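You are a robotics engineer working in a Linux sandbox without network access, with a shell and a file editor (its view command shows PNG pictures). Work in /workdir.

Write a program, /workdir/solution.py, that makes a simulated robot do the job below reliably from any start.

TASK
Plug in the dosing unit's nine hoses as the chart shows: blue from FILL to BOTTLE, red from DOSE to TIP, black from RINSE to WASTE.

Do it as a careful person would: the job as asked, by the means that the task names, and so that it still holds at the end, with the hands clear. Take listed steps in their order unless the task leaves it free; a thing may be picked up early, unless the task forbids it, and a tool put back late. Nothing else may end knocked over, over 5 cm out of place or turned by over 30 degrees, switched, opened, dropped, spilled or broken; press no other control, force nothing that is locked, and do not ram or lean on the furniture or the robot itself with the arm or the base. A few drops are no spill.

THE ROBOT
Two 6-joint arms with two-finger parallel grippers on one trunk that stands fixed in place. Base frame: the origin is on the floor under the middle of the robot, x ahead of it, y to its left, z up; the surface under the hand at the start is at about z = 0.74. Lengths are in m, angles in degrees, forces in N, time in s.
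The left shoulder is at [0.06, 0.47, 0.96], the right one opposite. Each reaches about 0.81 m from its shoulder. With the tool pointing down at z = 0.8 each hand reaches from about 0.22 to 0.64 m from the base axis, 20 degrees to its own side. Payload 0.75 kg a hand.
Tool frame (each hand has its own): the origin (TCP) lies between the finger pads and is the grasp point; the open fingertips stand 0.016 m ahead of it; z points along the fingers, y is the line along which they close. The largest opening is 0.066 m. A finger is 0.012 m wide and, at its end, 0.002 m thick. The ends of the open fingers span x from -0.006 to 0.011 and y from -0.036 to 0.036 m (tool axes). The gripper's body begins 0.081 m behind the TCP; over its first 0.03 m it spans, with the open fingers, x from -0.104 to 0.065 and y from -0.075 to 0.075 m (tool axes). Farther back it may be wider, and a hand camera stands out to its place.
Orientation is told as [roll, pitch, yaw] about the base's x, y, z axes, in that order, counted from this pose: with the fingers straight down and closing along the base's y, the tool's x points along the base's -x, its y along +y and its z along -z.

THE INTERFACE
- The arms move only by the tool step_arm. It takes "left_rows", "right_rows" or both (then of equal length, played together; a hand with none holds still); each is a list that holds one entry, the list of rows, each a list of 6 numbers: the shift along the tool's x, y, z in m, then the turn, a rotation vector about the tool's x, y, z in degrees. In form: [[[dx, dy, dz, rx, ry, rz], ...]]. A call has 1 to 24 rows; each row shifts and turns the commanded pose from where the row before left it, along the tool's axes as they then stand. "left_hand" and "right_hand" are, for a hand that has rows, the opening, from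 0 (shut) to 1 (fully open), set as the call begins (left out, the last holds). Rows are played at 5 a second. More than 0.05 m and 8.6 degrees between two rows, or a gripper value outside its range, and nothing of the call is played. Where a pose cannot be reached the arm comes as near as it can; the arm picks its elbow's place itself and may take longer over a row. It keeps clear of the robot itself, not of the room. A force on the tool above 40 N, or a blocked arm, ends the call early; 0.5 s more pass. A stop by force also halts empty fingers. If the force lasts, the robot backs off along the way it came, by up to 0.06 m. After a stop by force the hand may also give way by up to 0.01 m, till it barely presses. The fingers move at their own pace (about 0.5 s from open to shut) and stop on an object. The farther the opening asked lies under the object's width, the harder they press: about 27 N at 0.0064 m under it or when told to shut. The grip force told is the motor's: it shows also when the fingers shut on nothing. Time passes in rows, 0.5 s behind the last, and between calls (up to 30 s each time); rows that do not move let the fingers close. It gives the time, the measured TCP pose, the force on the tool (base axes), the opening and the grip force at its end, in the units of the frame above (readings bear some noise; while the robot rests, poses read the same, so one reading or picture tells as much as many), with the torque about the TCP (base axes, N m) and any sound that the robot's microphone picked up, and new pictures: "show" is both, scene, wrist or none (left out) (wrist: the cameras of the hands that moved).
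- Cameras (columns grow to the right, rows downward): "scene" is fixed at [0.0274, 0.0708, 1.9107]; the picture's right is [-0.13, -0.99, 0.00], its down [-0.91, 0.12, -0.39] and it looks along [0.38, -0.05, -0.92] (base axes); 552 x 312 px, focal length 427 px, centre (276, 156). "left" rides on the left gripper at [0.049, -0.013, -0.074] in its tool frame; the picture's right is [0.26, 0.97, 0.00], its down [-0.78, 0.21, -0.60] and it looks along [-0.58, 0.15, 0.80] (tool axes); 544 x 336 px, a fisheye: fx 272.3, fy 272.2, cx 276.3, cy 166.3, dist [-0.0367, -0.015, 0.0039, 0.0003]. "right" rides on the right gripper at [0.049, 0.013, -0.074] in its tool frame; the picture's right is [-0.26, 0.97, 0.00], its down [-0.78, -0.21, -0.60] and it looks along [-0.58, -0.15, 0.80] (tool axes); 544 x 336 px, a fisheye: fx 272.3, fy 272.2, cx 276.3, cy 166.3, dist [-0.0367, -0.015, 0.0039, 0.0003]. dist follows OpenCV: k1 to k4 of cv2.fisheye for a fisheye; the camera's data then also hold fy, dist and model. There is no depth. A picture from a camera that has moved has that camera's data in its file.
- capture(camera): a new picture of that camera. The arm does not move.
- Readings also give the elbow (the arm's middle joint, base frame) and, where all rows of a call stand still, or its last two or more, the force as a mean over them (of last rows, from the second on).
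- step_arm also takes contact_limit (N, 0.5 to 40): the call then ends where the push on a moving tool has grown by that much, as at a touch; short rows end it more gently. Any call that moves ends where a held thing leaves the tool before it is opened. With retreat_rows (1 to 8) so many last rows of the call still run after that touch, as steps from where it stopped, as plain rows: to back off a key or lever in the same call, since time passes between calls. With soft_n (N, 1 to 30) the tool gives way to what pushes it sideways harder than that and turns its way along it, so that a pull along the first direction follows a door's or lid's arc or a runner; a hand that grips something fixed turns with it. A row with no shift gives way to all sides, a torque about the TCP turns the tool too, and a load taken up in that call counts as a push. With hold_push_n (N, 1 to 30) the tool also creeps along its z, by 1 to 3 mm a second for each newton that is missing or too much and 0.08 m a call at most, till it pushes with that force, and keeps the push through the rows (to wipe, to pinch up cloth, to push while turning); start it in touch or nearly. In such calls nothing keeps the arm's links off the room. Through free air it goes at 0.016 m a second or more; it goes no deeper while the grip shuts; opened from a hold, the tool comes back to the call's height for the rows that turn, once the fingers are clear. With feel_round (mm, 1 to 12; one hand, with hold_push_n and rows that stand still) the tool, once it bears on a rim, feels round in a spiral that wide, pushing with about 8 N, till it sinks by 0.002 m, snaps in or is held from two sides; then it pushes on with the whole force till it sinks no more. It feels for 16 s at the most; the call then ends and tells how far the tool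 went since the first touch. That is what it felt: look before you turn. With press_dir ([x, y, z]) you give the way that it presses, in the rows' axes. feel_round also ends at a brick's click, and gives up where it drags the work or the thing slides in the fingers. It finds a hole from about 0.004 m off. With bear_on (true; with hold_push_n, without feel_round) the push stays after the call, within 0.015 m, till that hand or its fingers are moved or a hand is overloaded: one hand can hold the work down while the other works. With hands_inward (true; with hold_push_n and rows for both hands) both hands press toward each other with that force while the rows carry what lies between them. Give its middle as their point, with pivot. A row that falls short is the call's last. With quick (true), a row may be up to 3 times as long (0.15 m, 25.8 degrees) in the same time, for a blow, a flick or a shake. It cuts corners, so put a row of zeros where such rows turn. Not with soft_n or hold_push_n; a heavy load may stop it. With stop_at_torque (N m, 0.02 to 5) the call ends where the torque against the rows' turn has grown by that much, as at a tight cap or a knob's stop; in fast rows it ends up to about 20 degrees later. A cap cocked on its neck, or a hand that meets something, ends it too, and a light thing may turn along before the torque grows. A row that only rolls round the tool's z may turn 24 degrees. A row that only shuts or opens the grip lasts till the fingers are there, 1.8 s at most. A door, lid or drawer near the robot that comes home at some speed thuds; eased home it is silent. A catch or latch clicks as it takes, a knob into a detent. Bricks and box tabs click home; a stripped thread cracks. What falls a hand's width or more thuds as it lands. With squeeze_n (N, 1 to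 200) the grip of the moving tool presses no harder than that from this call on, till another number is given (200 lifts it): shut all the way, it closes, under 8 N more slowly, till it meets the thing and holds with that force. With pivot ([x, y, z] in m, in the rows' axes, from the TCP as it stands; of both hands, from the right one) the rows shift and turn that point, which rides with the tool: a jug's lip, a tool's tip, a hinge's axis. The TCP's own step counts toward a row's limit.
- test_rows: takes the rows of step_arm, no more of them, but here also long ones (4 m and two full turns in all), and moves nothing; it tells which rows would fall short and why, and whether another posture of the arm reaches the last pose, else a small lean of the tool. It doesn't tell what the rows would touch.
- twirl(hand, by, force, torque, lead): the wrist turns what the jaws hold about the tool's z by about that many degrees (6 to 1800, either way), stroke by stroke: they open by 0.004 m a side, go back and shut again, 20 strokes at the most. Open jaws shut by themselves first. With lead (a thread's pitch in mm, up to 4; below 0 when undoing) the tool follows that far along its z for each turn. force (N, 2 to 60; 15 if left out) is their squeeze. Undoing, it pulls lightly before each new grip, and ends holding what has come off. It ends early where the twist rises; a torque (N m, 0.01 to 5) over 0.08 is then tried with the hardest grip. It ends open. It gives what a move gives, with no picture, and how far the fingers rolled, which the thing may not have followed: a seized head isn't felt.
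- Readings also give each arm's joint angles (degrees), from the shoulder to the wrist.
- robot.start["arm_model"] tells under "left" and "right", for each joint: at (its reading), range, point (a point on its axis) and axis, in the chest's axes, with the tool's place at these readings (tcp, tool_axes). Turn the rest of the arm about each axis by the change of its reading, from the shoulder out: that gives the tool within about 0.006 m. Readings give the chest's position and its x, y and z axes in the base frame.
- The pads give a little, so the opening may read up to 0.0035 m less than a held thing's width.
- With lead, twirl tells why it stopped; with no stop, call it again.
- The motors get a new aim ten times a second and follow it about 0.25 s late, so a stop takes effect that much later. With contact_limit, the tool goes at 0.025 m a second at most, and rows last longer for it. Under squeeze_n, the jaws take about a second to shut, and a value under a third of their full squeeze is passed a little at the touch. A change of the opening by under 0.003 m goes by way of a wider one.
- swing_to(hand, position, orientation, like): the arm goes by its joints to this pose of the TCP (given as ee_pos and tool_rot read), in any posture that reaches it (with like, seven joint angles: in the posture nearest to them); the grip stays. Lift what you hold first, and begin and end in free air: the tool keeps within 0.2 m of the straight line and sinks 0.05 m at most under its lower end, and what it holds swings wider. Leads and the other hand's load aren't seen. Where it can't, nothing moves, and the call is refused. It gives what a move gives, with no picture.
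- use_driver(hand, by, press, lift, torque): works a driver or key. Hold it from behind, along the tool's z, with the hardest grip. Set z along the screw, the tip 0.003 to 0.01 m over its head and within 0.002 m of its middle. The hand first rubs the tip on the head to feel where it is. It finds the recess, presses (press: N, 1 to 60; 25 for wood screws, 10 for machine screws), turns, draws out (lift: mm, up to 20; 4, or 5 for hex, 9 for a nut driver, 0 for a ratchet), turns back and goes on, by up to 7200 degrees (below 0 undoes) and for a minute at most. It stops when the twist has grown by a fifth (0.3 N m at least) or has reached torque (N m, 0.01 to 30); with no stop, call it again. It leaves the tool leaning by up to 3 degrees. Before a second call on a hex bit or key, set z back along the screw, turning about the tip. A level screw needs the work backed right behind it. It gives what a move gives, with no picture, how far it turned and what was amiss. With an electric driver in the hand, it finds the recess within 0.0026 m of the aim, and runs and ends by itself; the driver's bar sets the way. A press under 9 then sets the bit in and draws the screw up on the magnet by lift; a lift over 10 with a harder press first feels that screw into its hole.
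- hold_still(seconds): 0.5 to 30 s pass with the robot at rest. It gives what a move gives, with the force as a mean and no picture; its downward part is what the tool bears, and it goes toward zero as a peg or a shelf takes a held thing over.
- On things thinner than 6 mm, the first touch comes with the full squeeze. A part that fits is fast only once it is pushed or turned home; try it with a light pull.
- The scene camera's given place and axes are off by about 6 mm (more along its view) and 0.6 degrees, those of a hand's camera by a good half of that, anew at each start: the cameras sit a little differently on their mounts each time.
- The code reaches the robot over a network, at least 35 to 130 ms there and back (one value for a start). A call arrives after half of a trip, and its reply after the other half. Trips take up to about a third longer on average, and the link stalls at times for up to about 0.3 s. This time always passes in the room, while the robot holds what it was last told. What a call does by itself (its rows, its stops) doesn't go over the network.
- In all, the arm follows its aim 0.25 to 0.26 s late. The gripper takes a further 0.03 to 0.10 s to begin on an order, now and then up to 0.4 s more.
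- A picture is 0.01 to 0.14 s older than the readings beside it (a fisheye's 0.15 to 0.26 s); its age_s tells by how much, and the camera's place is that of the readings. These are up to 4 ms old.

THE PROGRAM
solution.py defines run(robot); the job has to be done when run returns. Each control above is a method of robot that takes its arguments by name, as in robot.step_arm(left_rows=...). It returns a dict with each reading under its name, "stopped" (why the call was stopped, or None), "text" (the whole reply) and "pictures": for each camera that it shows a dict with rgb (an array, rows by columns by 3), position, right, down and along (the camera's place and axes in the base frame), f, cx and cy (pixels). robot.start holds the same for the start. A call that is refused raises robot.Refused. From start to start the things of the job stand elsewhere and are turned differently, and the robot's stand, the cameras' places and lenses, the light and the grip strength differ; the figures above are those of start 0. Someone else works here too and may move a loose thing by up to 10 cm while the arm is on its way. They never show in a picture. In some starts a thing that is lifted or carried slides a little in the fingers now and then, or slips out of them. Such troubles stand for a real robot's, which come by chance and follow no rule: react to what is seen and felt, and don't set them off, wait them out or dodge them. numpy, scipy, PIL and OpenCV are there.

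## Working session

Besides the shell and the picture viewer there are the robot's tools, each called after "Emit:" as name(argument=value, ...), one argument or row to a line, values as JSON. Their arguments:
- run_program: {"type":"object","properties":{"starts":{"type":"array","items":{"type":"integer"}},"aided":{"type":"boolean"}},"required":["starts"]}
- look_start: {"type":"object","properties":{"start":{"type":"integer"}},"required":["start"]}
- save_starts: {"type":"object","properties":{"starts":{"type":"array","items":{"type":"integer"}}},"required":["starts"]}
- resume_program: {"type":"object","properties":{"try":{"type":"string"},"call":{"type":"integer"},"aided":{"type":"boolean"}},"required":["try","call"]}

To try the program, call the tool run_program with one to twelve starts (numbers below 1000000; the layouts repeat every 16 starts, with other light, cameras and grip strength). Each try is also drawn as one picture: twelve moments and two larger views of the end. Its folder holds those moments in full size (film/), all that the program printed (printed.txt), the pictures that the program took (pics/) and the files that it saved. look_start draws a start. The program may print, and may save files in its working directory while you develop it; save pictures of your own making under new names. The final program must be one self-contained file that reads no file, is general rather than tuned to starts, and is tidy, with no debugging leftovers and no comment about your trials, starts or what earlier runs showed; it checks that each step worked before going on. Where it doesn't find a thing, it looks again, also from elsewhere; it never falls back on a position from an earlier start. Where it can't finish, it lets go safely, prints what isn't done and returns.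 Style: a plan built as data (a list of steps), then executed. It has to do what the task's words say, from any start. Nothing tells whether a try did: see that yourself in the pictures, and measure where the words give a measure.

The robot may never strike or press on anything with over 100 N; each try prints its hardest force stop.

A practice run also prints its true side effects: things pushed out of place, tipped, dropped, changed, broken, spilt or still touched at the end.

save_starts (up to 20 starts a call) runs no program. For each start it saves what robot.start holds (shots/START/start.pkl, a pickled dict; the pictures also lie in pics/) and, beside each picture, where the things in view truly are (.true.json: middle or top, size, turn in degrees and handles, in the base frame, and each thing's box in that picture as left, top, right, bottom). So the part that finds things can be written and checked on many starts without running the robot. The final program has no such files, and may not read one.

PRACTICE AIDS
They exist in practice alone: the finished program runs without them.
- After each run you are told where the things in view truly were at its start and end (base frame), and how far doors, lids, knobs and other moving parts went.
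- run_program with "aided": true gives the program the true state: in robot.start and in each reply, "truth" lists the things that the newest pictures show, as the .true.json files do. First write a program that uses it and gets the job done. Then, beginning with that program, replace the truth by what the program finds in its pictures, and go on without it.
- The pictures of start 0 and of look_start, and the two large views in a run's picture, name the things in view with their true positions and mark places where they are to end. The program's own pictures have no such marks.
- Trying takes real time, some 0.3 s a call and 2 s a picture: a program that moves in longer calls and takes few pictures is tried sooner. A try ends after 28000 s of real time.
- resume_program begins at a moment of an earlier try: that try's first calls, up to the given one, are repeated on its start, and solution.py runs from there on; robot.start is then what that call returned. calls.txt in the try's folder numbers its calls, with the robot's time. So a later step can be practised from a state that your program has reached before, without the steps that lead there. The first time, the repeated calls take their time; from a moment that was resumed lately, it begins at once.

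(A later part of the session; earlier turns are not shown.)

```bash
cd /workdir; cat src/c_calibration.py
```

```text
# ---------------------------------------------------------------- calibration

# Straight pieces of the open fingers' outline as the right camera sees it (tool frame, mm).
FINGER_EDGES = np.array([[[-0.7, 32.7, 12.1], [-16.8, 36.8, -43.9]], [[-1.0, 32.8, 14.0], [2.9, 32.6, 14.0]],
                         [[9.4, 35.2, 13.2], [16.1, 49.1, -19.9]], [[-2.7, -32.9, 12.7], [-19.0, -36.0, -43.4]],
                         [[-1.2, -31.8, 14.3], [2.7, -31.4, 14.3]], [[9.0, -35.3, 13.2], [16.1, -48.5, -20.1]]]) / 1000
MOUNT_SPREAD = np.array([0.004] * 3 + [0.3 * DEG] * 3)
AROUND = np.array([[0, np.cos(a), np.sin(a)] for a in np.arange(32) * np.pi / 16])


def fit_mount(arm, picture):
    """Where the hand camera sits, from the open fingers' outline: pose and whitening matrix, or None."""
    grey = picture["rgb"].mean(2, dtype=np.float32) / 100
    nominal = Camera(dict(picture, grey=grey), arm.mount)
    edges = FINGER_EDGES * [1, -arm.sign, 1]
    shares = [np.linspace(0, 1, count)[:, None] for count in (20, 8, 14) * 2]
    points = np.vstack([a + share * (b - a) for (a, b), share in zip(edges, shares)])
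    tangents = np.vstack([0 * share + b - a for (a, b), share in zip(edges, shares)])
    core = np.c_[np.full(len(points), 0.002), 0.04 * np.sign(points[:, 1]), np.full(len(points), -0.012)]
    _, normals = nominal.edge_normals(points, tangents, direction(points - core))
    span = np.arange(-0.012, 0.0121, 0.001)
    shifts = np.stack(np.meshgrid(span, span, span), -1).reshape(-1, 3)
    rise = (sample(nominal.slopes("grey", 2.0), nominal.project(points - shifts[:, None])) * normals).sum(-1)
    change = np.r_[shifts[np.tanh(rise / 0.08).sum(1).argmax()] @ arm.mount[:3, :3], 0, 0, 0]
    for reach in (5, 3, 2):
        pixels, normals = nominal.nudged(change).edge_normals(points, tangents, direction(points - core))
        offsets, strength = peak(-fall_profiles(grey, pixels, normals, reach))
        good, found = strength > 0.06, pixels + normals * offsets[:, None] / 2

        def misses(x):
            off = ((nominal.nudged(x).project(points) - found) * normals).sum(1)
            return np.r_[off[good] / 0.6, x / MOUNT_SPREAD / 2]

        fit = least_squares(misses, change, loss="soft_l1", x_scale=MOUNT_SPREAD)
        change = fit.x
    if (np.abs(fit.fun[:-6]) < 1.5).sum() < 0.6 * len(points):
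        return None
    return nominal.nudged(change).pose, whitening(fit.jac, 0.0003, 0.05 * DEG)


def whitening(jacobian, shift, turn):
    """The matrix that weighs a pose's error by a fit's own spread plus a least spread."""
    spread = np.linalg.inv(jacobian.T @ jacobian) + np.diag([shift ** 2] * 3 + [turn ** 2] * 3)
    return np.linalg.cholesky(np.linalg.inv(spread)).T


def ring_match(camera, points, step, upper):
    """How much each point of a raster on the unit's face looks like an empty socket."""
    radius = norm(grid(np.zeros(3), Y, Z, 0.0105, 0.0105, step / 4))
    ring, hole = np.abs(radius - RING) < 0.001, radius < 0.0033
    pattern = (ring - 0.4 * hole if upper else -0.5 * ring - hole).astype(np.float32)
    blur = 0.9 * norm(points.mean((0, 1)) - camera.eye) / camera.focal[0] / (step / 4)
    pattern = cv2.GaussianBlur(pattern, (0, 0), blur)[len(radius) // 2 % 4::4, len(radius) // 2 % 4::4]
    match = cv2.matchTemplate(camera.sample("light", points), pattern, cv2.TM_CCOEFF_NORMED)
    return np.pad(match, len(pattern) // 2) * camera.shows(camera.project(points), 8)


def find_unit(camera):
    """The unit's rough pose from the row of lower sockets, or None."""
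    best, row = (6.5, None), SOCKETS[:9, 1]
    for distance in (0.36, 0.43, 0.52):
        points = grid([distance, camera.eye[1], TABLE + SOCKET_HEIGHT], Y, Z, 0.36, 0.11, 0.001)
        match = ring_match(camera, points, 0.001, False)
        spots = maxima(match, 9, 0.55)[:30]
        if len(spots) < 6:
            continue
        places = camera.on_level(camera.project([points[at] for at in spots]), TABLE + SOCKET_HEIGHT)
        for a, b in np.argwhere(places[:, None, 1] > places[:, 1] + 0.1):
            span = places[a] - places[b]
            for i, j in np.argwhere(np.abs((row[:, None] - row) / norm(span) - 1) < 0.15):
                expected = places[b] + span * ((row - row[j]) / (row[i] - row[j]))[:, None]
                miss = norm(expected[:, None] - places).min(1)
                score = np.exp(-(miss / 0.004) ** 2).sum()
                if score > best[0] and abs(span[0]) < 0.6 * span[1]:
                    best = score, frame(expected[4], np.arctan2(-span[0], span[1]) * Z)
    return best[1]


def ring_edges(camera, sockets, reach):
    """Points on the printed rings: on the model, in the picture, and the normals there."""
    step = 0.0002
    radii = RING + np.arange(-round(reach / step) - 10, round(reach / step) + 11) * step
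    middles = np.repeat(SOCKETS[sockets], len(AROUND), 0)
    outward = np.tile(AROUND, (len(sockets), 1))
    values = camera.sample("light", middles[:, None] + outward[:, None] * radii[:, None])
    values = ndimage.gaussian_filter1d(values, 1.5, axis=1) * np.where(middles[:, 2:] > 0, 1, -1)
    inner, outer = values[:, 10:-10] - values[:, :-20], values[:, 10:-10] - values[:, 20:]
    offsets, strength = peak(inner + outer)
    at = (np.arange(len(middles)), (inner + outer).argmax(1))
    found = middles + outward * (RING + offsets * step)[:, None]
    pixels, normals = camera.edge_normals(found, np.cross(outward, X), outward)
    scale = ((camera.project(found + 0.001 * outward) - pixels) * normals).sum(1)
    good = (np.minimum(inner[at], outer[at]) > np.maximum(0.05, 0.31 * strength)) & (strength > 0)
    good = (good & (scale > 0.6) & camera.shows(pixels)).reshape(len(sockets), -1)
    good = (good & (good.sum(1, keepdims=True) >= 10)).ravel()
    return (middles + RING * outward)[good], pixels[good], normals[good]


def track_rings(camera, sockets, windows, spread):
    """Refines a camera's pose in the unit's frame on these empty sockets: the fit, or None."""
    change, spread = np.zeros(6), np.repeat(spread, 3)
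    sockets = [k for k in sockets if camera.shows(camera.project(SOCKETS[k]), 8)]
    for window in windows:
        moved, pairs = camera.nudged(change), []
        for k in sockets:
            points = grid(SOCKETS[k], Y, Z, window + 0.011, window + 0.011, 0.0005)
            match = ring_match(moved, points, 0.0005, k > 8)
            if match.max() > 0.55:
                pairs.append((SOCKETS[k], moved.project(points[np.unravel_index(match.argmax(), match.shape)])))
        if not pairs:
            return None
        points, pixels = map(np.array, zip(*pairs))
        change = least_squares(lambda x: np.r_[(camera.nudged(x).project(points) - pixels).ravel(), x / spread],
                               change, loss="cauchy", f_scale=2, x_scale=spread).x
    for reach in (0.002, 0.001):
        points, pixels, normals = ring_edges(camera.nudged(change), sockets, reach) if sockets else ([],) * 3
        if len(points) < 14:
            return None
        fit = least_squares(
            lambda x: np.r_[((camera.nudged(x).project(points) - pixels) * normals).sum(1) / 0.4, x / spread],
            change, loss="soft_l1", x_scale=spread)
        change = fit.x
    return fit if np.median(np.abs(fit.fun[:-6])) < 0.9 else None


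def read_chart(camera, module):
    """The columns of one module's lower and upper sockets for each colour, or None if unclear."""
    dots = CHART[[3 * module + column + 9 * row for row in (0, 1) for column in range(3)]]
    across, up = lattice(0.018, 0.018, step=0.002).T
    places = dots + (across[:, None] * Y + up[:, None] * direction(CHART[9] - CHART[0]))[:, None]
    if not camera.shows(camera.project(dots), 8).all():
        return None
    blue, red, light = (camera.sample(name, places) for name in ("blue", "red", "light"))
    paper = np.percentile(light, 70)
    blue, red = ((tint - np.median(tint)) * 230 / np.exp(paper) for tint in (blue, red))
    marks = np.array([blue, red, (paper - light) / 0.6 - 2 * np.maximum(blue, red).clip(0)])
    score, lower, upper = max((marks[range(3), :, lower].clip(None, marks[range(3), :, np.add(upper, 3)]).min(0).max(),
                               lower, upper) for lower in permutations(range(3)) for upper in permutations(range(3)))
    _keep("chart", module=module, score=score, lower=lower, upper=upper)
    return dict(zip(COLOURS, zip(lower, upper))) if score > 0.4 else None


class Calibration:
    """Finds the joints' offsets, the cameras' mounts and the unit's pose from sightings of rings."""

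    def __init__(self, arms):
        self.arms, self.unit, self.sightings = arms, None, []
        self.mounts = {arm: (arm.mount, np.diag(1 / MOUNT_SPREAD)) for arm in arms}

    def add(self, arm, camera, fit):
        pose = camera.nudged(fit.x).pose
        self.sightings.append((arm, arm.reading, pose, whitening(fit.jac, 0.0004, 0.1 * DEG)))

    def unpack(self, x):
        parts = {arm: (part[:6], self.mounts[arm][0] @ frame(part[6:9], part[9:]))
                 for arm, part in zip(self.arms, x[4:].reshape(-1, 12))}
        return frame(x[:3], x[3] * Z), parts

    def misses(self, x):
        unit, parts = self.unpack(x)
        misses = [[(x[2] - TABLE - SOCKET_HEIGHT) / 0.002]]
        for arm, part in zip(self.arms, x[4:].reshape(-1, 12)):
            misses += [part[:6] / (2 * DEG), self.mounts[arm][1] @ part[6:]]
        for arm, reading, seen, weight in self.sightings:
            offsets, mount = parts[arm]
            miss = weight @ difference(unit @ seen, arm.pose(reading + offsets) @ mount)
            misses.append(miss / (1 + miss @ miss / 25) ** 0.25)
        return np.concatenate(misses)

    def update(self):
        x = np.r_[self.unit[:3, 3], heading(self.unit)]
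        for arm in self.arms:
            x = np.r_[x, arm.offsets, difference(self.mounts[arm][0], arm.mount)]
        self.fit = least_squares(self.misses, x, x_scale=0.01, ftol=1e-4, max_nfev=20)
        self.unit, parts = self.unpack(self.fit.x)
        for arm, (offsets, mount) in parts.items():
            arm.offsets, arm.mount = offsets, mount
```

```bash
cd /workdir; cat src/d_plugs.py src/e_hand.py
```

```text
# ---------------------------------------------------------------- plugs and hoses

# A plug's frame: origin in the middle of its hexagonal body, x toward the metal nose, z up.
BODY, CORNER, NOSE, NOSE_RADIUS, SLEEVE, SLEEVE_RADII = 0.012, 0.00693, 0.0215, 0.0026, 0.021, (0.004, 0.003)
HOSE = 0.24
LYING = 0.006 - SOCKET_HEIGHT
CORNERS = np.array([[0, np.cos(a), np.sin(a)] for a in np.arange(7) * np.pi / 3]) * CORNER
FLATS = direction(CORNERS[:-1] + CORNERS[1:])
COLOURED, METAL, CREASE = range(3)
LYING_SPREAD = (0.003, 0.003, 0.0007, 0.01, 0.02, 0.1)
CELL = 0.0015


def plug_outline(eye, roll=0.0):
    """A plug's edges as seen from a point in its frame: points, tangents, outward ways and kinds."""
    rolled = frame(turn=roll * X)[:3, :3]
    edges, eye = [], eye @ rolled
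    facing = ((eye - CORNERS[:-1]) * FLATS).sum(1) > 0
    for i in range(6):
        if facing[i] or facing[i - 1]:
            kind = CREASE if facing[i] and facing[i - 1] else COLOURED
            edges.append((CORNERS[i] - BODY * X, CORNERS[i] + BODY * X, CORNERS[i], 8, kind))
        for end in (X, -X):
            cap = end @ eye > BODY
            if facing[i] or cap:
                edges.append((CORNERS[i] + BODY * end, CORNERS[i + 1] + BODY * end, FLATS[i] if cap else end, 3,
                              CREASE if cap and facing[i] else COLOURED))
    across = direction(np.cross(X, eye))
    for side in (across, -across):
        edges.append((SLEEVE_RADII[0] * side - BODY * X, SLEEVE_RADII[1] * side - SLEEVE * X, side, 4, COLOURED))
        edges.append((NOSE_RADIUS * side + BODY * X, NOSE_RADIUS * side + (NOSE - 0.002) * X, side, 4, METAL))
    ahead = direction(np.cross(eye, across))
    for angle in (-0.7, 0, 0.7):
        way = np.cos(angle) * ahead + np.sin(angle) * across
        place, along = (NOSE - 0.002) * X + 0.0022 * way, 1e-4 * direction(np.cross(way, eye))
        edges.append((place - along, place + along, way, 1, METAL))
    rows = [(a + (0.05 + 0.9 * (k + 0.5) / count) * (b - a), b - a, direction(outward), kind)
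            for a, b, outward, count, kind in edges for k in range(count)]
    points, tangents, outward, kinds = map(np.array, zip(*rows))
    sight = points[:, None] + direction(eye - points)[:, None] * np.linspace(-0.02, 0.02, 41)[:, None]
    along, radius = sight[..., 0], norm(sight[..., 1:])
    in_body = (np.abs(along) < BODY) & ((sight @ FLATS.T).max(-1) < 0.0063)
    in_ends = np.where(along > 0, (along < NOSE) & (radius < NOSE_RADIUS + 0.0005), radius < SLEEVE_RADII[0])
    in_ends &= np.abs(along) > BODY
    hidden = np.where(kinds == METAL, in_body[:, 21:].any(1),
                      np.where(points[:, 0] < -BODY - 1e-6, in_body.any(1), in_ends[:, 21:].any(1)))
    return *(vectors[~hidden] @ rolled.T for vectors in (points, tangents, outward)), kinds[~hidden]


def lattice(*reaches, step=0.001):
    """All points with coordinates up to these reaches either way."""
    spans = [np.arange(-round(reach / step), round(reach / step) + 1) * step for reach in reaches]
    return np.stack(np.meshgrid(*spans), -1).reshape(-1, len(reaches))


def search_plug(camera, colour, pose, reach, turn=(0, 0, 0), roll=0.0):
    """Shifts and turns a plug, so far along and about its axes, to suit the picture: score and pose."""
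    shifts, best = lattice(*reach), (-1, pose)
    for angles in lattice(*turn, step=5 * DEG):
        turned = pose @ frame(turn=angles)
        seen = camera.seen_from(turned)
        points, tangents, outward, kinds = plug_outline(seen.eye, roll)
        _, normals = seen.edge_normals(points, tangents, outward)
        pixels = seen.project(points + shifts[:, None])
        own, light = (-(sample(camera.slopes(name, 1.2), pixels) * normals).sum(-1) for name in (colour, "light"))
        scores = (0.7 * np.tanh(own / 0.05)[:, kinds == COLOURED].mean(1)
                  + 0.3 * np.tanh(light / 0.06)[:, kinds == METAL].sum(1) / max((kinds == METAL).sum(), 6))
        if scores.max() > best[0]:
            best = scores.max(), turned @ frame(shifts[scores.argmax()])
    return best


def fit_plug(camera, colour, pose, spread, roll=0.0):
    """Refines a plug's pose on its edges: the pose and the share of edges that agree."""
    change, spread = np.zeros(6), np.array(spread)
    for reach in (3, 2, 1.5):
        seen = camera.seen_from(pose @ frame(change[:3], change[3:]))
        points, tangents, outward, kinds = plug_outline(seen.eye, roll)
        pixels, normals = seen.edge_normals(points, tangents, outward)
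        own, light = (fall_profiles(camera.layer(name), pixels, normals, reach) for name in (colour, "light"))
        offsets, strength = peak(np.choose(kinds[:, None], [own, light, np.abs(light)]))
        good, found = strength > 0.025, pixels + normals * offsets[:, None] / 2

        def misses(x):
            off = camera.project(carried(pose @ frame(x[:3], x[3:]), points)) - found
            return np.r_[(off * normals).sum(1)[good] / 0.5, x / spread]

        fit = least_squares(misses, change, loss="cauchy", f_scale=reach / 1.5, x_scale=spread, ftol=1e-4)
        change = fit.x
    agree = (np.abs(fit.fun[:-6]) < 2)[kinds[good] != CREASE].sum() / (kinds != CREASE).sum()
    return pose @ frame(change[:3], change[3:]), agree


def behind_fingers(eye, points, gap):
    """Which points a finger hides from the eye (all in the tool's frame)."""
    hidden = False
    for side in (1, -1):
        inner, outer = (FINGER_EDGES[k] * [1, side, 1] + side * (gap - FULL_GAP) / 2 * Y for k in (0, 2))
        core, within = (inner[1] + outer[1]) / 2 - eye, True
        for a, b in (inner, outer):
            normal = direction(np.cross(a - eye, b - eye))
            within = within & (direction(points - eye) @ normal * np.sign(core @ normal) > -0.03)
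        hidden = hidden | within
    return hidden


def behind_boxes(eye, points, boxes):
    hidden = np.zeros(points.shape[:-1], bool)
    steepness = 1 / (points - eye + 1e-9)
    for box in boxes:
        first, second = (box[0] - eye) * steepness, (box[1] - eye) * steepness
        enter, leave = np.minimum(first, second).max(-1), np.maximum(first, second).min(-1)
        hidden |= (enter < leave) & (enter < 1) & (leave > 0)
    return hidden


def disc(radius):
    return cv2.getStructuringElement(cv2.MORPH_ELLIPSE, (2 * round(radius / CELL) + 1,) * 2)


@dataclass(eq=False)
class Plug:
    colour: str
    pose: np.ndarray
    score: float
    distance: float

    @property
    def place(self):
        return self.pose[:3, 3]

    def is_like(self, other):
        along, across, _ = np.abs(carried(inverse(self.pose), other.place))
        return self.colour == other.colour and along < 0.02 and across < 0.009


class Bench:
    """What lies on the table (in the unit's frame), kept up from the newest pictures."""

    def __init__(self):
        xs, ys = (np.arange(low, high, CELL) for low, high in BENCH.T)
        self.points = np.stack(np.meshgrid(xs, ys, [LYING - 0.002], indexing="ij"), -1)[:, :, 0]
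        self.maps = {colour: np.zeros(self.points.shape[:2], np.float32) for colour in COLOURS}
        self.seen = np.zeros(self.points.shape[:2], np.float32)
        self.plugs = []

    @staticmethod
    def cells(points):
        """Column and row of points in the maps."""
        return (np.asarray(points)[..., 1::-1] - BENCH[0, ::-1]) / CELL

    def at(self, image, points):
        return sample(image, self.cells(points).reshape(-1, 1, 2)).reshape(np.shape(points)[:-1])

    def update(self, camera, tool, gap, seated):
        """Takes in a picture; seated are the sockets that hold plugs."""
        near = norm(self.points - camera.eye) < min(0.42, 2 * (camera.eye[2] - LYING))
        points = self.points[near]
        pixels = camera.project(points)
        plug_boxes = [SOCKETS[k] + [[-0.036, -0.01, -0.01], [0, 0.01, 0.01]] for k in seated]
        into_tool = inverse(tool)
        shown, by_unit = np.zeros_like(near), np.zeros_like(near)
        by_unit[near] = behind_boxes(camera.eye, points, UNIT_BOXES + [[-0.004], [0.004]])
        shown[near] = (camera.shows(pixels, 6) & ~by_unit[near] & ~behind_boxes(camera.eye, points, plug_boxes)
                       & ~behind_fingers(carried(into_tool, camera.eye), carried(into_tool, points), gap))
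        if shown.sum() < 2000:
            return
        everywhere = np.zeros(near.shape + (2,), np.float32)
        everywhere[near] = pixels
        light = sample(camera.layer("light"), everywhere)
        usual, fresh = np.median(light[shown]), {}
        for colour, gain in (("blue", 190), ("red", 150)):
            tint = sample(camera.layer(colour), everywhere)
            fresh[colour] = (tint - np.median(tint[shown])) * gain / np.exp(usual) * shown
        # The unit counts as dark, so that the shadow at its foot is not taken for a hose.
        ground = np.where(shown, np.minimum(cv2.blur(light, (3, 3)), usual + 0.15), (usual - 0.1) * ~by_unit)
        ground = cv2.morphologyEx(ground.astype(np.float32), cv2.MORPH_CLOSE, disc(0.02))
        coloured = cv2.dilate(np.maximum(fresh["blue"], fresh["red"]).clip(0), disc(0.003))
        fresh["black"] = ((ground - light - 0.1) / 0.55 - 2 * coloured) * shown
        inner = cv2.erode(np.uint8(shown), disc(0.011)).astype(np.float32)
        self.seen[shown] = 1
        found = []
        for colour in COLOURS:
            self.maps[colour][shown] = fresh[colour][shown].clip(0, 1)
            found += self.plugs_in(camera, colour, inner)
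        for old in self.plugs:
            again = [plug for plug in found if plug.is_like(old)]
            if again and old.score > again[0].score and old.distance < 0.87 * again[0].distance:
                found[found.index(again[0])] = old
            elif not again and self.at(inner, old.place) < 0.5:
                found.append(old)
        self.plugs = found

    def plugs_in(self, camera, colour, inner):
        """The plugs of one colour in a picture: thick ends of hoses that have a plug's outline."""
        found, evidence = [], self.maps[colour]
        thickness = cv2.GaussianBlur(evidence, (0, 0), 0.004 / CELL) * inner
        patch = grid(np.zeros(3), X, Y, 0.018, 0.003, 0.003)
        onward = grid(0.038 * X, Y, X, 0.004, 0.008, 0.002)
        for spot in maxima(thickness, 11, 0.45 if colour == "black" else 0.62)[:12]:
            poses = [frame([*self.points[spot][:2], LYING], angle * Z) for angle in np.arange(18) * np.pi / 18]
            along = poses[np.argmax([self.at(evidence, carried(pose, patch)).sum() for pose in poses])]
            options = []
            for flip in (0, np.pi):
                score, pose = search_plug(camera, colour, along @ frame(turn=flip * Z),
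                                          (0.007, 0.007, 0), 10 * DEG * Z)
                behind, ahead = (self.at(evidence, carried(pose, way * onward)).max(1).mean() for way in (-1, 1))
                score -= 0.3 * (1 - np.tanh(3 * (behind - ahead)))
                options.append(Plug(colour, pose, score, norm(pose[:3, 3] - camera.eye)))
            plug = max(options, key=lambda option: option.score)
            _keep("candidate", colour=colour, pose=plug.pose, score=plug.score, thick=thickness[spot])
            if plug.score > 0.45:
                plug.pose = fit_plug(camera, colour, plug.pose, LYING_SPREAD)[0]
                found.append(plug)
        return [plug for plug in found if not any(other.is_like(plug) and other.score > plug.score for other in found)]

    def trace(self, plug):
        """The likeliest course of a plug's hose, up to where the other plug's sleeve would be."""
        step, bends = 0.006, np.array([-14, -7, -3, 0, 3, 7, 14]) * DEG
        evidence = cv2.GaussianBlur(np.maximum(self.maps[plug.colour], 0.3 * (1 - self.seen)), (0, 0), 0.8)
        paths = carried(plug.pose, -BODY * X)[None, None]
        headings, scores = np.array([heading(plug.pose) + np.pi]), np.zeros(1)
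        for _ in range(round((HOSE - BODY - SLEEVE) / step)):
            parents = np.repeat(np.arange(len(paths)), len(bends))
            headings = (headings[:, None] + bends).ravel()
            ends = paths[parents, -1] + step * np.c_[np.cos(headings), np.sin(headings), 0 * headings]
            scores = (scores[:, None] - 12 * bends ** 2).ravel() + np.tanh(2 * self.at(evidence, ends))
            order = np.argsort(-scores)
            states = np.round(np.c_[ends[order, :2] / 0.002, headings[order] / (5 * DEG)])
            keep = order[np.sort(np.unique(states, axis=0, return_index=True)[1])[:150]]
            paths = np.concatenate([paths[parents[keep]], ends[keep, None]], 1)
            headings, scores = headings[keep], scores[keep]
        return paths[0], np.tanh(2 * self.at(evidence, paths[0])).mean()

    def hoses(self, colour):
        """The plugs of a colour that have a hose, each with its course."""
        traced = [(plug, *self.trace(plug)) for plug in self.plugs if plug.colour == colour]
        return [(plug, course) for plug, course, evidence in traced if evidence > 0.55]

    def forget(self, plug, course):
        """Takes a hose that was lifted off the maps."""
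        line = np.vstack([carried(plug.pose, NOSE * X), course, course[-1] + 6 * (course[-1] - course[-2])])
        cv2.polylines(self.maps[plug.colour], [np.int32(self.cells(line))], False, 0, round(0.022 / CELL))
        self.plugs = [other for other in self.plugs if other.colour != plug.colour
                      or norm(line[:, :2] - other.place[:2]).min() > 0.011]

    def room(self, pose, colour):
        """How far the table is free to both sides of a place on a hose; 0 if another lies across."""
        over = carried(pose, lattice(0.009, 0.006, 0, step=0.003))
        if any((self.at(self.maps[other], over) > 0.6).sum() > 2 for other in COLOURS if other != colour):
            return 0.0
        room, sides = 0.03, np.arange(0.009, 0.03, 0.001)
        for way, other in product((Y, -Y), COLOURS):
            beside = carried(pose, lattice(0.012, 0, 0, step=0.003)[:, None] + sides[:, None] * way)
            taken = self.at(self.maps[other], beside) > 0.5
            if other == colour:
                taken &= (np.cumsum(~taken, 1) > 0) | (sides > 0.019)
            room = sides[taken.any(0)].min(initial=room)
        return room

    def crowding(self, place):
        """How much lies close round a place."""
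        offsets = lattice(0.045, 0.045, 0, step=0.003)
        weights = np.exp(-(norm(offsets) / 0.025) ** 2)
        return sum(self.at(evidence, place + offsets) @ weights for evidence in self.maps.values()) / 30


# ---------------------------------------------------------------- the hands at the unit

# A finger from tip to root: least and most x, how far it stands outside the gap, and z.
FINGER = np.array([[-0.006, 0.007, 0.003, 0.016], [-0.012, 0.016, 0.017, -0.02], [-0.022, 0.025, 0.036, -0.055]])
FINGER = np.vstack([np.linspace(FINGER[0], FINGER[1], 4)[:-1], np.linspace(FINGER[1], FINGER[2], 4)])
PALM = np.array([[-0.104, 0], [-0.104, 0.035], [-0.072, 0.055], [-0.04, 0.075], [0, 0.075], [0.03, 0.075], [0.07, 0.04]])
HULL = np.array([[x, side * y, z] for x, y in PALM for side in (1, -1) for z in (-0.081, -0.12)]
                + [[x, y, -0.055] for x in (0.04, 0.07) for y in (-0.035, 0, 0.035)]
                + [[0.05 * np.cos(a), 0.05 * np.sin(a), -0.2] for a in np.arange(8) * np.pi / 4])
OBSTACLES = np.vstack([UNIT_BOXES, WALL])
TRAVEL = 0.115
STIFFNESS = np.array([62, 170, 230, 42, 80, np.inf])


def finger_points(gap):
    return np.array([[x, side * (gap / 2 + out), z] for *ends, out, z in FINGER for x in ends for side in (1, -1)])


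def raised(pose, height):
    return shifted(pose, max(height - pose[2, 3], 0) * Z)


def facing(tool):
    """The way that a hand looks: the heading of a plug that it holds."""
    return np.arctan2(-tool[0, 1], tool[1, 1])


class Hand:
    """An arm that is moved in the unit's frame and kept clear of the unit, the wall and the pedestal."""

    def __init__(self, arm, calibration):
        self.arm, self.calibration, self.sign = arm, calibration, arm.sign
        self.fix = np.eye(4)
        self.park_pose = tool_pose([0.34, 0.44 * arm.sign, 1.08])

    @property
    def unit(self):
        return self.calibration.unit @ self.fix

    @property
    def tool(self):
        return inverse(self.unit) @ self.arm.pose()

    def margin(self, pose):
        return self.arm.margin(self.unit @ pose)

    def winding(self, pose):
        """Where a hand faces in a pose, counted past half a turn the way that the wrist gets there."""
        q = self.arm.solve(self.unit @ pose)
        rough = q[0] - q[5] - q[3] * np.cos(q[4])
        return rough + wrapped(facing(pose) - rough)

    def clearance(self, pose, gap):
        points = carried(pose, np.vstack([finger_points(gap), HULL]))
        return min(box_distance(points, OBSTACLES).min(), box_distance(carried(self.unit, points), PEDESTAL).min())

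    def allows(self, pose, gap, spare=0.006):
        return self.margin(pose) >= 0 and self.clearance(pose, gap) >= spare

    def is_clear(self, route, gap):
        """Whether a route can be played, and keeps off everything as well as its ends do."""
        if any(self.margin(pose) < 0 for pose in route[:-1]):
            return False
        try:
            path = self.arm.path([self.unit @ pose for pose in route])
        except Trouble:
            return False
        spare = [self.clearance(inverse(self.unit) @ self.arm.pose(q), gap) for q in [*path[::2], path[-1]]]
        return min(spare) >= min(0.012, spare[0] - 0.002, spare[-1] - 0.002)

    def first_clear(self, routes, gap):
        for route in routes:
            if self.is_clear(route, gap):
                return route
        raise Trouble(f"the {self.arm.side} hand finds no free way")

    def go(self, *poses, **options):
        camera = self.arm.move(*(self.unit @ pose for pose in poses), **options)
        return camera and camera.seen_from(self.unit)

    def hubs(self, start, end, height):
        """Two poses over the open table where the hand has room to turn from one pose to the other."""
        place = [-0.07, 0.3 * self.sign, height]
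        return [shifted(pose, place - pose[:3, 3]) for pose in (start, end)]

    def travel(self, pose, look=False):
        """Takes the open hand to a pose, over all hoses."""
        start = self.tool
        step = difference(start, pose)
        routes = [[pose]] if norm(step[:3]) < 0.06 and norm(step[3:]) < 40 * DEG else []
        for height in (TRAVEL, 0.18, 0.25):
            up, over = raised(start, height), raised(pose, height)
            routes += [[up, over, pose], [up, *self.hubs(start, pose, height), over, pose]]
        routes.append([raised(start, TRAVEL), *self.hubs(start, pose, 0.18), pose])
        return self.go(*self.first_clear(routes, FULL_GAP), gap=FULL_GAP, look=look)

    def settle(self, pose, tolerance, tries):
        for _ in range(tries):
            if norm(self.tool[:2, 3] - pose[:2, 3]) < tolerance:
                return
            self.go(pose)

    def view(self, point, height, yaw=0.0):
        """A pose from which the camera sees a point between the fingertips, or None."""
        for turn, tilt, share in product((0, 30, -30, 70, -70), (-12, 0, 12, 24), (1, 0.8)):
            pose = tool_pose([0, 0, 0], yaw + turn * DEG, tilt * DEG)
            eye = carried(pose, self.arm.mount[:3, 3])
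            sight = carried(pose, 0.016 * Z) - eye
            pose = shifted(pose, point + sight * share * height / sight[2] - eye)
            if self.allows(pose, FULL_GAP, 0.02):
                return pose
        return None

    def creep(self, shift, way=None):
        """Shifts the aim without turning it. No joint turns against a way, as friction would hold it."""
        arm = self.arm
        wrist = self.unit[:3, :3].T @ arm.jacobian(arm.joints, -arm.hand * Z)[:, :3]
        if way is not None:
            senses = np.sign(np.linalg.solve(wrist, way))
            shift = wrist @ (senses * (senses * np.linalg.solve(wrist, shift)).clip(0))
        aim = arm.solve(shifted(arm.pose(arm.aim), self.unit[:3, :3] @ shift))
        if aim is None:
            raise Trouble("a pose is out of reach")
        arm.play([aim])

    def lower(self, height):
        """Comes down to a height, or to a light touch above it."""
        for _ in range(4):
            if self.tool[2, 3] < height + 0.0006 or self.arm.force[2] > 7.5:
                return
            self.creep((height - self.tool[2, 3]) * Z)

    def press(self, pose, lead, point, force):
        """Aims so far past a pose that the soft joints put a force on a point of the tool there."""
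        arm, q = self.arm, self.arm.solve(self.unit @ pose)
        if q is None:
            raise Trouble("a pose is out of reach")
        arm.play([q - arm.offsets + lead + self.unit[:3, :3] @ force @ arm.jacobian(q, point) / STIFFNESS])

    def relax(self):
        """Takes the aim back to where the arm stands, so that it presses on nothing."""
        self.arm.play([self.arm.reading + self.arm.lead.mean(0)] * 2)

    def park(self):
        self.travel(inverse(self.unit) @ self.park_pose)
```

```bash
cd /workdir; head -c 29000 src/f_job.py
```

```text
# ---------------------------------------------------------------- the job

# Poses of the right hand (place; yaw, tilt and roll in degrees) from which the rings are sighted.
FIRST_LOOKS = [([0.29, -0.14, 0.97], 15, 22), ([0.3, -0.2, 1.0], 0, 15), ([0.28, -0.06, 1.02], 30, 22)]
SIGHTINGS = [([-0.09, -0.1, 0.13], 0, 10, 0), ([-0.07, -0.15, 0.06], 35, 15, -15), ([-0.06, -0.04, 0.06], -25, 20, 15),
             ([-0.04, -0.12, 0.035], 0, 25, 0), ([0.0, -0.12, 0.11], -10, 0, 20), ([-0.1, -0.25, 0.14], 50, 25, 0)]
STATIONS = [(-0.13, 0.25), (0.1, 0.26), (0.1, 0.42), (-0.13, 0.42)]
MORE_STATIONS = [(-0.13, 0.09), (-0.13, -0.06), (-0.04, 0.2), (0.18, 0.33), (-0.02, 0.34), (-0.19, 0.3)]
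HELD_GAP, NARROW = (0.0095, 0.0147), 0.022
RUN_UP, HOME_DEPTH = 0.022, 0.0085
CARRY = 0.255
ATTEMPTS = 6


@dataclass
class Step:
    """One plug to seat. A lower socket takes a loose hose, an upper one that hose's free end."""
    hand: Hand
    colour: str
    socket: int
    partner: int
    fan: float

    @property
    def upper(self):
        return self.socket > 8

    @property
    def lower(self):
        return min(self.socket, self.partner)

    def __str__(self):
        name = ("BOTTLE", "TIP", "WASTE", "FILL", "DOSE", "RINSE")[COLOURS.index(self.colour) + 3 * self.upper]
        return f"{self.colour} hose into {MODULES[self.socket % 9 // 3]} {name}"


@dataclass
class Grasp:
    plug: Plug
    course: np.ndarray
    hold: np.ndarray
    gap: float
    cost: float

    @property
    def pose(self):
        return self.plug.pose @ self.hold

    @property
    def hover(self):
        return self.plug.pose @ shifted(self.hold, [-0.035, 0, 0.065])


def hold_on(twist, tilt, roll, gap):
    """The tool's pose in a lying plug's frame, with its lowest fingertip just off the table."""
    hold = tool_pose([0, 0, 0], twist, tilt, roll)
    lift = -carried(hold, finger_points(gap)[:4])[:, 2].min() - 0.006
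    return shifted(hold, -hold[:3, 2] * lift / -hold[2, 2])


def seat(socket, depth):
    """The pose of a plug whose nose is so deep in a socket."""
    return frame(SOCKETS[socket] + (depth - NOSE) * X)


def unrolled(held):
    """A plug's pose in the tool's frame, with its y along the line of the fingers' closing."""
    level = held.copy()
    level[:3, 2] = direction(np.cross(held[:3, 0], Y))
    level[:3, 1] = np.cross(level[:3, 2], held[:3, 0])
    return level


class Job:
    def __init__(self, robot):
        self.robot = robot
        arms = [Arm(robot, side) for side in ("left", "right")]
        self.calibration = Calibration(arms)
        self.hands = [Hand(arm, self.calibration) for arm in arms]
        self.bench = Bench()
        self.chart, self.partners, self.seated, self.laid, self.misses = {}, {}, {}, {}, []
        self.busy = self.held = None

    # ------------------------------------------------------------ getting ready

    def prepare(self):
        for hand in self.hands:
            hand.arm.swing(hand.park_pose)
        for hand in self.hands:
            self.busy = hand
            self.calibrate(hand)
            self.survey(hand, STATIONS)
            hand.park()
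        self.busy = None
        if len(self.chart) < len(MODULES):
            raise Trouble("the chart could not be read")

    def sight(self, hand, camera, windows, spread):
        """Adds a picture of the rings to the calibration, and reads what it shows of the chart."""
        fit = track_rings(camera, range(len(SOCKETS)), windows, spread)
        if fit is None:
            return False
        self.calibration.add(hand.arm, camera, fit)
        self.calibration.update()
        for module in set(range(len(MODULES))) - set(self.chart):
            reading = read_chart(camera.nudged(fit.x), module)
            if reading:
                self.chart[module] = reading
        return True

    def calibrate(self, hand):
        arm, mirror = hand.arm, np.array([1, -hand.sign, 1])
        mount = fit_mount(arm, self.robot.start["pictures"][arm.side])
        for place, yaw, tilt in FIRST_LOOKS:
            pose = tool_pose(place * mirror, -hand.sign * yaw * DEG, tilt * DEG)
            camera = arm.move(pose, gap=FULL_GAP, look=True)
            mount, unit = mount or fit_mount(arm, camera.picture), find_unit(camera)
            if mount is None or unit is None:
                continue
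            self.calibration.mounts[arm], arm.mount = mount, mount[0]
            if self.calibration.unit is None:
                self.calibration.unit = unit
            if self.sight(hand, camera.seen_from(unit), (0.014, 0.005), (0.02, 0.06)):
                break
        else:
            raise Trouble("the unit was not found")
        seen = 0
        for place, yaw, tilt, roll in SIGHTINGS:
            pose = tool_pose(place * mirror, -hand.sign * yaw * DEG, tilt * DEG, -hand.sign * roll * DEG)
            if hand.allows(pose, FULL_GAP):
                seen += self.sight(hand, hand.go(pose, look=True), (0.014, 0.005), (0.01, 0.04))
        _say("calibrated", arm.side, seen, arm.offsets / DEG, self.calibration.unit[:3, 3] * 1000, self.calibration.fit.cost, self.chart.keys())
        if seen < 3:
            raise Trouble("the sockets were not seen well enough")

    def look(self, hand, pose):
        if pose is None:
            return None
        camera = hand.travel(pose, look=True)
        self.bench.update(camera, hand.tool, FULL_GAP, self.seated)
        _keep("look", side=hand.arm.side, pose=camera.pose, tool=hand.tool, seated=dict(self.seated), plugs=[(p.colour, p.pose, p.score) for p in self.bench.plugs])
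        return camera

    def survey(self, hand, stations):
        for x, y in stations:
            self.look(hand, hand.view([x, y * hand.sign, LYING], 0.26))

    def plan(self):
        """The middle module first; in each the lower sockets, from the side that the hoses are laid to."""
        steps = []
        for module, hand in product((1, 2, 0), self.hands):
            pairs = [(3 * module + lower, 9 + 3 * module + upper, colour)
                     for colour, (lower, upper) in self.chart[module].items() if self.hand_for(module, colour) is hand]
            pairs.sort(key=lambda pair: hand.sign * pair[0])
            fans = np.array([92, 76, 60] if module != 1 else [78, 62, 50]) * DEG
            steps += [Step(hand, colour, lower, upper, fan) for (lower, upper, colour), fan in zip(pairs, fans)]
            pairs.sort(key=lambda pair: -hand.sign * pair[1])
            steps += [Step(hand, colour, upper, lower, 70 * DEG) for lower, upper, colour in pairs]
        return steps

    def hand_for(self, module, colour):
        """Each outer module has its own hand; the middle one that with more hose of the colour."""
        if module == 1:
            length = self.bench.maps[colour] > 0.5
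            ends = sum(np.sign(plug.place[1]) for plug, _ in self.bench.hoses(colour))
            return self.hands[int(ends + 2 * np.sign(self.bench.points[length, 1]).mean() < 0)]
        return self.hands[module // 2]

    # ------------------------------------------------------------ picking up

    def candidates(self, step):
        """The plugs that would do for a step, with their hoses' courses."""
        hoses = self.bench.hoses(step.colour)
        tied = [SOCKETS[k] - 0.034 * X for k, colour in self.seated.items()
                if colour == step.colour and self.partners[k] not in self.seated]
        gaps = [min((norm(course[-6:, :2] - end[:2]).min() for end in tied), default=1.0) for _, course in hoses]
        if step.partner in self.seated:
            return [hose for hose, gap in zip(hoses, gaps) if gap < 0.06 and gap == min(gaps)]
        return [hose for hose, gap in zip(hoses, gaps) if gap > 0.06]

    def grasp_of(self, hand, plug, course, tied):
        """The best way to take a plug, or None. A tied hose must not be twisted on the way in."""
        room = self.bench.room(plug.pose, plug.colour)
        wide = float(np.clip(2 * (room - 0.0045), NARROW, 0.032))
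        base = (1 - plug.score + 3 * max(0.02 - room, 0) / 0.02 + 10 * max(abs(plug.place[1]) - 0.42, 0)
                + sum(norm(plug.place - miss) < 0.025 for miss in self.misses))
        options = sorted((abs(twist) / 25 + abs(tilt - 20) / 25 + abs(roll) / 5, twist, tilt, roll) for twist, tilt, roll
                         in product((0, 6, -6, 12, -12), (20, 13, 27), (0, 7, -7)))
        for cost, *angles in options:
            gap = NARROW if angles[2] else wide
            grasp = Grasp(plug, course, hold_on(*np.radians(angles), gap), gap, base + cost)
            if not (hand.margin(grasp.pose) > 1.5 * DEG and hand.allows(grasp.pose, gap)
                    and hand.allows(grasp.hover, FULL_GAP)):
                continue
            winding = hand.winding(grasp.pose)
            if abs(winding - hand.winding(grasp.hover)) < 1 and not (tied and abs(winding) > 200 * DEG):
                return grasp
        return None

    def best_grasp(self, step):
        grasps = [self.grasp_of(step.hand, *hose, step.partner in self.seated) for hose in self.candidates(step)]
        return min((grasp for grasp in grasps if grasp), key=lambda grasp: grasp.cost, default=None)

    def approach(self, step):
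        """Hovers over the plug for a step, once a picture from there has shown that it can be taken."""
        hand, searches = step.hand, [STATIONS, MORE_STATIONS[:2], MORE_STATIONS[2:]]
        if step.partner in self.laid:
            middle = (self.laid.pop(step.partner) * 2 + SOCKETS[step.partner]) / 3
            outward = middle - SOCKETS[step.partner]
            self.look(hand, hand.view([*middle[:2], LYING], 0.24, np.arctan2(outward[1], outward[0])))
        target = None
        for _ in range(10):
            grasp = self.best_grasp(step)
            if target and any(plug.is_like(target.plug) for plug in self.bench.plugs):
                here = [self.grasp_of(hand, *hose, step.partner in self.seated) for hose in self.candidates(step)
                        if hose[0].is_like(target.plug)]
                if here and here[0] and here[0].cost < grasp.cost + 0.4:
                    grasp = here[0]
                    if abs(hand.winding(grasp.pose) - hand.winding(hand.tool)) < 30 * DEG:
                        return grasp
            target = grasp
            if grasp:
                _say("hover", grasp.plug.place * 1000, heading(grasp.plug.pose) / DEG, "cost", grasp.cost, "gap", grasp.gap * 1000)
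                self.look(hand, grasp.hover)
            elif searches:
                _say("search")
                self.survey(hand, searches.pop(0))
            else:
                break
        raise Trouble(f"no {step.colour} plug lies where it can be taken")

    def relocate(self, camera, plug):
        """Finds a lying plug again from close by."""
        score, pose = search_plug(camera, plug.colour, plug.pose, (0.005, 0.005, 0), 5 * DEG * Z)
        pose, agree = fit_plug(camera, plug.colour, pose, (0.003, 0.003, 0.0003, 0.01, 0.01, 0.1))
        _say("  relocate", difference(plug.pose, pose)[:3] * 1000, difference(plug.pose, pose)[3:] / DEG, "z", (pose[2, 3] - LYING) * 1000, score, agree)
        _keep("plug", pose=camera.pose, colour=plug.colour, plug=pose)
        if score < 0.45:
            raise Trouble("the plug is no longer where it lay")
        plug.pose = frame([*pose[:2, 3], LYING], heading(pose) * Z)

    def pick(self, hand, grasp):
        """Takes a plug and lifts it a little; gives its pose in the tool's frame."""
        self.misses.append(grasp.plug.place)
        above = shifted(grasp.pose, 0.016 * Z)
        self.relocate(hand.go(shifted(above, 0.015 * Z), above, pace=0.6, gap=grasp.gap, look=True), grasp.plug)
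        hand.settle(shifted(grasp.pose, 0.013 * Z), 0.0015, 3)
        hand.go(shifted(grasp.pose, 0.0025 * Z), pace=0.2)
        hand.lower(grasp.pose[2, 3] + 0.0004)
        self.relocate(hand.arm.grip(grasp.gap, look=True).seen_from(hand.unit), grasp.plug)
        miss = carried(inverse(grasp.plug.pose), hand.tool[:3, 3]) - grasp.hold[:3, 3]
        _say("  down", miss * 1000, hand.arm.force)
        if (np.abs(miss) > [0.004, 0.005, 0.0025]).any():
            raise Trouble("the fingers did not get round the plug")
        hand.arm.grip(0.0)
        self.check_grip(hand)
        held = inverse(hand.tool) @ grasp.plug.pose
        held[1, 3], held[1, 0] = 0, 0
        held[:3, 0] = direction(held[:3, 0])
        camera = hand.go(shifted(hand.tool, 0.03 * Z), pace=0.4, look=True)
        self.misses.pop()
        self.bench.forget(grasp.plug, grasp.course)
        self.held = unrolled(held)
        return self.in_hand(hand, camera, grasp.plug.colour)

    def holds(self, hand):
        return HELD_GAP[0] < hand.arm.gap < HELD_GAP[1]

    def check_grip(self, hand):
        if not self.holds(hand):
            raise Trouble(f"the {hand.arm.side} hand does not hold a plug")

    def in_hand(self, hand, camera, colour):
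        """Measures how the plug sits between the fingers: on its corners or its flats, and if it has slid."""
        self.check_grip(hand)
        camera, gap = camera.at(hand.arm.mount), hand.arm.gap
        rolls = np.radians([0] if gap > 0.0127 else [30] if gap < 0.0118 else [-17, 17])
        near, wide = (max(((*search_plug(camera, colour, self.held, reach, turn * DEG * Y, roll), roll) for roll in rolls),
                          key=lambda found: found[0])
                      for reach, turn in (((0.001, 0.001, 0), 0), ((0.008, 0.001, 0.004), 25)))
        slid = wide[0] > near[0] + 0.12
        _, start, roll = wide if slid else near
        spread = (0.003, 0.0008, 0.002, 0.1, 0.1, 0.015) if slid else (0.002, 0.0008, 0.0008, 0.1, 0.04, 0.015)
        fitted, agree = fit_plug(camera, colour, start, spread, roll)
        _say("  held", fitted[:3, 3] * 1000, "off", difference(self.held, fitted) * ([1000] * 3 + [57.3] * 3), "scores", near[0], wide[0], "SLID" * int(slid), agree, gap * 1000)
        _keep("held", side=hand.arm.side, pose=camera.pose, colour=colour, plug=fitted, prior=self.held, roll=roll)
        if slid:
            self.held = unrolled(fitted)
        return unrolled(fitted)

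    # ------------------------------------------------------------ carrying

    def landing(self, step):
        """How the free plug of a hose that sits in a lower socket is best laid."""
        hand, options = step.hand, []
        for angle in np.arange(48, 101, 4) * DEG:
            chord = 0.235 - 0.017 * angle ** 2
            place = seat(step.lower, HOME_DEPTH)[:3, 3] + [-chord * np.cos(angle), hand.sign * chord * np.sin(angle), LYING]
            if box_distance(place, UNIT_BOXES) < 0.045:
                continue
            cost = abs(angle - step.fan) / (20 * DEG) + self.bench.crowding(place)
            cost += sum(2 * np.exp(-(norm(place - other) / 0.04) ** 2) for other in self.laid.values())
            for turn in (0, 20 * DEG):
                pose = frame(place, hand.sign * (np.pi - angle - turn) * Z) @ hold_on(0, 20 * DEG, 0, 0.03)
                cost += 0 if hand.allows(pose, 0.03) and abs(hand.winding(pose)) < 200 * DEG else 2
            options.append((cost, angle, place))
        _, angle, place = min(options)
        _say("landing", min(options)[0], angle / DEG, place * 1000)
        return frame(place, hand.sign * (np.pi - angle - 20 * DEG) * Z)

    def entry(self, hand, socket, held):
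        """The turn of the plug about its axis that leaves the arm most room at a socket."""
        options = []
        for roll in np.array([0, 8, -8, 16, -16, 24, -24]) * DEG:
            poses = [seat(socket, depth) @ frame(turn=roll * X) @ inverse(held) for depth in (-0.015, HOME_DEPTH)]
            if hand.clearance(poses[1], HELD_GAP[1]) > 0.001:
                options.append((min(*map(hand.margin, poses), 10 * DEG) - 0.3 * abs(roll), roll))
        if not options or max(options)[0] < -8 * DEG:
            raise Trouble("the plug sits too askew in the fingers")
        return frame(turn=max(options)[1] * X)

    def carry_loose(self, step, grasp, held, before):
        """Lifts a hose clear, sets its free plug down beside the unit and leads the held one in."""
        hand, start, grip = step.hand, step.hand.tool, inverse(held)
        landing = self.landing(step)[:3, 3]
        inward = direction((before[:3, 3] - 0.03 * X - landing) * [1, 1, 0])
        yaw = np.arctan2(inward[1], inward[0])
        arc = [frame(landing + radius * (np.cos(rise * DEG) * inward + np.sin(rise * DEG) * Z), share * yaw * Z) @ grip
               for radius, rise, share in ((0.262, 78, 1), (0.218, 68, 1), (0.214, 50, 0.9), (0.205, 32, 0.5))]
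        routes = []
        for share, hub in product((0.4, 0.2, 0, -0.2), (False, True)):
            place = start[:3, 3] + share * (grasp.course[-1] - grasp.plug.place)
            place[1:] = np.clip(place[1], -0.42, 0.42), CARRY
            top = shifted(start, place - start[:3, 3])
            routes.append([top, *(hand.hubs(start, arc[0], CARRY) if hub else []), arc[0]])
        hand.go(*hand.first_clear(routes, HELD_GAP[1]), pace=0.7)
        self.laid[step.socket] = landing
        return arc[1:] + [shifted(before, [-0.005, 0, 0.03])]

    def carry_tied(self, step, held, before):
        """The way for the free plug of a seated hose: round in a bow, over the other hoses."""
        hand, grip = step.hand, inverse(held)
        winding = hand.winding(hand.tool)
        side = np.sign(winding)
        lower, upper = SOCKETS[step.partner], SOCKETS[step.socket]
        bow = [frame([-0.065, lower[1] + 0.14 * side, 0.05], side * min(abs(winding), 50 * DEG) * Z) @ grip,
               frame([-0.04, upper[1] + 0.05 * side, 0.088], side * min(abs(winding), 15 * DEG) * Z) @ grip]
        return [pose for pose in bow if hand.allows(pose, HELD_GAP[1])] + [shifted(before, [-0.01, 0, 0.025])]

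    # ------------------------------------------------------------ plugging in

    def align(self, step, camera):
        """Corrects the unit's place from the rings in a picture and measures the plug again."""
        hand = step.hand
        near = [k for k in range(len(SOCKETS)) if k not in self.seated and norm(SOCKETS[k] - SOCKETS[step.socket]) < 0.13]
        fit = track_rings(camera, near, (), (0.0015, 0.006))
        _keep("align", side=hand.arm.side, pose=camera.pose, near=near, socket=step.socket, x=None if fit is None else fit.x)
        if fit is not None:
            hand.fix = hand.fix @ camera.pose @ inverse(camera.nudged(fit.x).pose)
        _say("  align", None if fit is None else len(fit.fun) - 6, (carried(hand.fix, SOCKETS[step.socket]) - SOCKETS[step.socket]) * 1000)
        return self.in_hand(hand, camera, step.colour)

    def steer(self, hand, mouth, nose):
        """Leads the nose (a point of the tool) up to a socket's mouth; whether it stands well before it."""
        for depth, gain in ((-0.0095, 1.0), (-0.007, 0.8), (-0.0045, 0.7), (-0.0025, 0.6)):
            miss = mouth + depth * X - carried(hand.tool, nose)
            _say("    steer", (carried(hand.tool, nose) - mouth) * 1000)
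            if miss[0] > 0.0005:
                hand.creep(miss * [1, gain, gain], X)
        _say("    steer", (carried(hand.tool, nose) - mouth) * 1000)
        return norm((mouth - carried(hand.tool, nose))[1:]) < 0.0015

    def push(self, hand, mouth, nose):
        """Pushes the nose along the socket's axis, harder while it sticks; whether it snapped in."""
        arm, start = hand.arm, hand.tool
        lead, force, heard = arm.aim - arm.reading, 0.0, len(arm.sounds)
        line = (mouth + carried(start, nose)) / 2
        depth = (carried(start, nose) - mouth)[0]
        for _ in range(24):
            snapped = any("snap" in sound for sound in arm.sounds[heard:])
            goal = [mouth[0] + depth + 0.0015, *line[1:]]
            hand.press(shifted(start, goal - carried(start, nose)), lead, nose, (force + snapped) * X)
            self.check_grip(hand)
            before, depth = depth, (carried(hand.tool, nose) - mouth)[0]
            _say("    push", force, (carried(hand.tool, nose) - mouth) * 1000, difference(start, hand.tool)[3:] / DEG, arm.force, arm.gap * 1000, arm.sounds[heard:])
            if snapped:
                return True
            force += 0.0 if depth > before + 0.001 or depth < -0.003 else 1.5
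            if force > (8 if depth < 0.002 else 15) or depth > HOME_DEPTH + 0.004:
                return any("snap" in sound for sound in arm.sounds[heard:])
        return False

    def insert(self, step, route):
        hand, mouth = step.hand, SOCKETS[step.socket]
        camera = hand.go(*route, pace=0.6, look=True)
        asides = [0, 0, 0.0013, -0.0013]
        for _ in range(7):
            held = self.align(step, camera)
            entry = self.entry(hand, step.socket, held) @ inverse(held)
            camera = hand.go(seat(step.socket, -RUN_UP) @ entry, seat(step.socket, -0.012) @ entry, pace=0.2, look=True)
            nose = carried(self.align(step, camera), NOSE * X)
            if self.steer(hand, mouth + asides[0] * Z, nose):
                if self.push(hand, mouth + asides.pop(0) * Z, nose):
                    _keep("home", side=hand.arm.side, tool=hand.tool, nose=nose, socket=step.socket)
                    return
                hand.relax()
            camera = hand.go(shifted(hand.tool, (mouth[0] - RUN_UP - carried(hand.tool, nose)[0]) * X), pace=0.15, look=True)
            if not asides:
                break
        raise Trouble("the plug would not go in")

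    def release(self, step):
        hand = step.hand
        hand.relax()
        _keep("relaxed", tool=hand.tool)
        hand.arm.grip(0.025)
        self.seated[step.socket] = step.colour
        camera = hand.go(shifted(hand.tool, [-0.003, 0, 0.02]), shifted(hand.tool, [-0.02, 0, 0.05]), pace=0.4, look=True)
        score, pose = search_plug(camera, step.colour, seat(step.socket, HOME_DEPTH), (0.008, 0.002, 0.002))
        _keep("seated", pose=camera.pose, colour=step.colour, plug=pose, socket=step.socket)
        _say("  seated", score, (pose[:3, 3] - seat(step.socket, 0)[:3, 3]) * 1000, hand.arm.sounds[-2:])

    def connect(self, step):
        hand = step.hand
        grasp = self.approach(step)
        held = self.pick(hand, grasp)
        before = seat(step.socket, -RUN_UP) @ self.entry(hand, step.socket, held) @ inverse(held)
        if step.partner in self.seated:
            route = self.carry_tied(step, held, before)
        else:
            route = self.carry_loose(step, grasp, held, before)
        self.insert(step, route + [before])
        self.release(step)

    def put_down(self, step):
        """Lays the held plug on the table: below the hand, or where there is room if that is at the unit."""
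        hand, tool = step.hand, step.hand.tool
        place, route = frame([*tool[:2, 3], LYING], facing(tool) * Z), []
        if box_distance(tool[:3, 3], UNIT_BOXES) < 0.05:
            place, route = self.landing(step), [shifted(tool, -0.02 * X), raised(shifted(tool, -0.06 * X), 0.05)]
        down = shifted(place @ hold_on(0, 20 * DEG, 0, NARROW), 0.007 * Z)
        hand.go(*hand.first_clear([route + [raised(down, 0.03), down]], HELD_GAP[1]), pace=0.5)
        self.laid[step.partner] = place[:3, 3]

    def recover(self, step):
        """Lets go of whatever the hand holds and takes it up into free air."""
        hand, arm = step.hand, step.hand.arm
        hand.relax()
        if self.holds(hand):
            try:
                self.put_down(step)
            except Trouble as trouble:
                _say("put down:", trouble)
                hand.relax()
        arm.grip(0.026)
        up = raised(shifted(hand.tool, [0, 0, 0.02]), 0.05)
        if hand.margin(up) > 0:
            hand.go(up, pace=0.4)
        if not arm.synced:
            arm.swing(arm.pose())

    def execute(self, steps):
        self.partners = {a: b for step in steps for a, b in ((step.socket, step.partner), (step.partner, step.socket))}
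        failed = 0
        for step in steps:
            if self.busy not in (None, step.hand):
                self.busy.park()
            self.busy = step.hand
            _say("=====", step, step.hand.arm.side)
            for _ in range(3):
                try:
                    self.connect(step)
                    break
                except Trouble as trouble:
                    _say("TROUBLE", trouble)
                    self.recover(step)
                finally:
                    step.hand.fix = np.eye(4)
            else:
                failed += 1
                if failed > 1:
                    return
        self.busy.park()


def run(robot):
    job = Job(robot)
    job.prepare()
    job.execute(job.plan()[:_STEPS])
```

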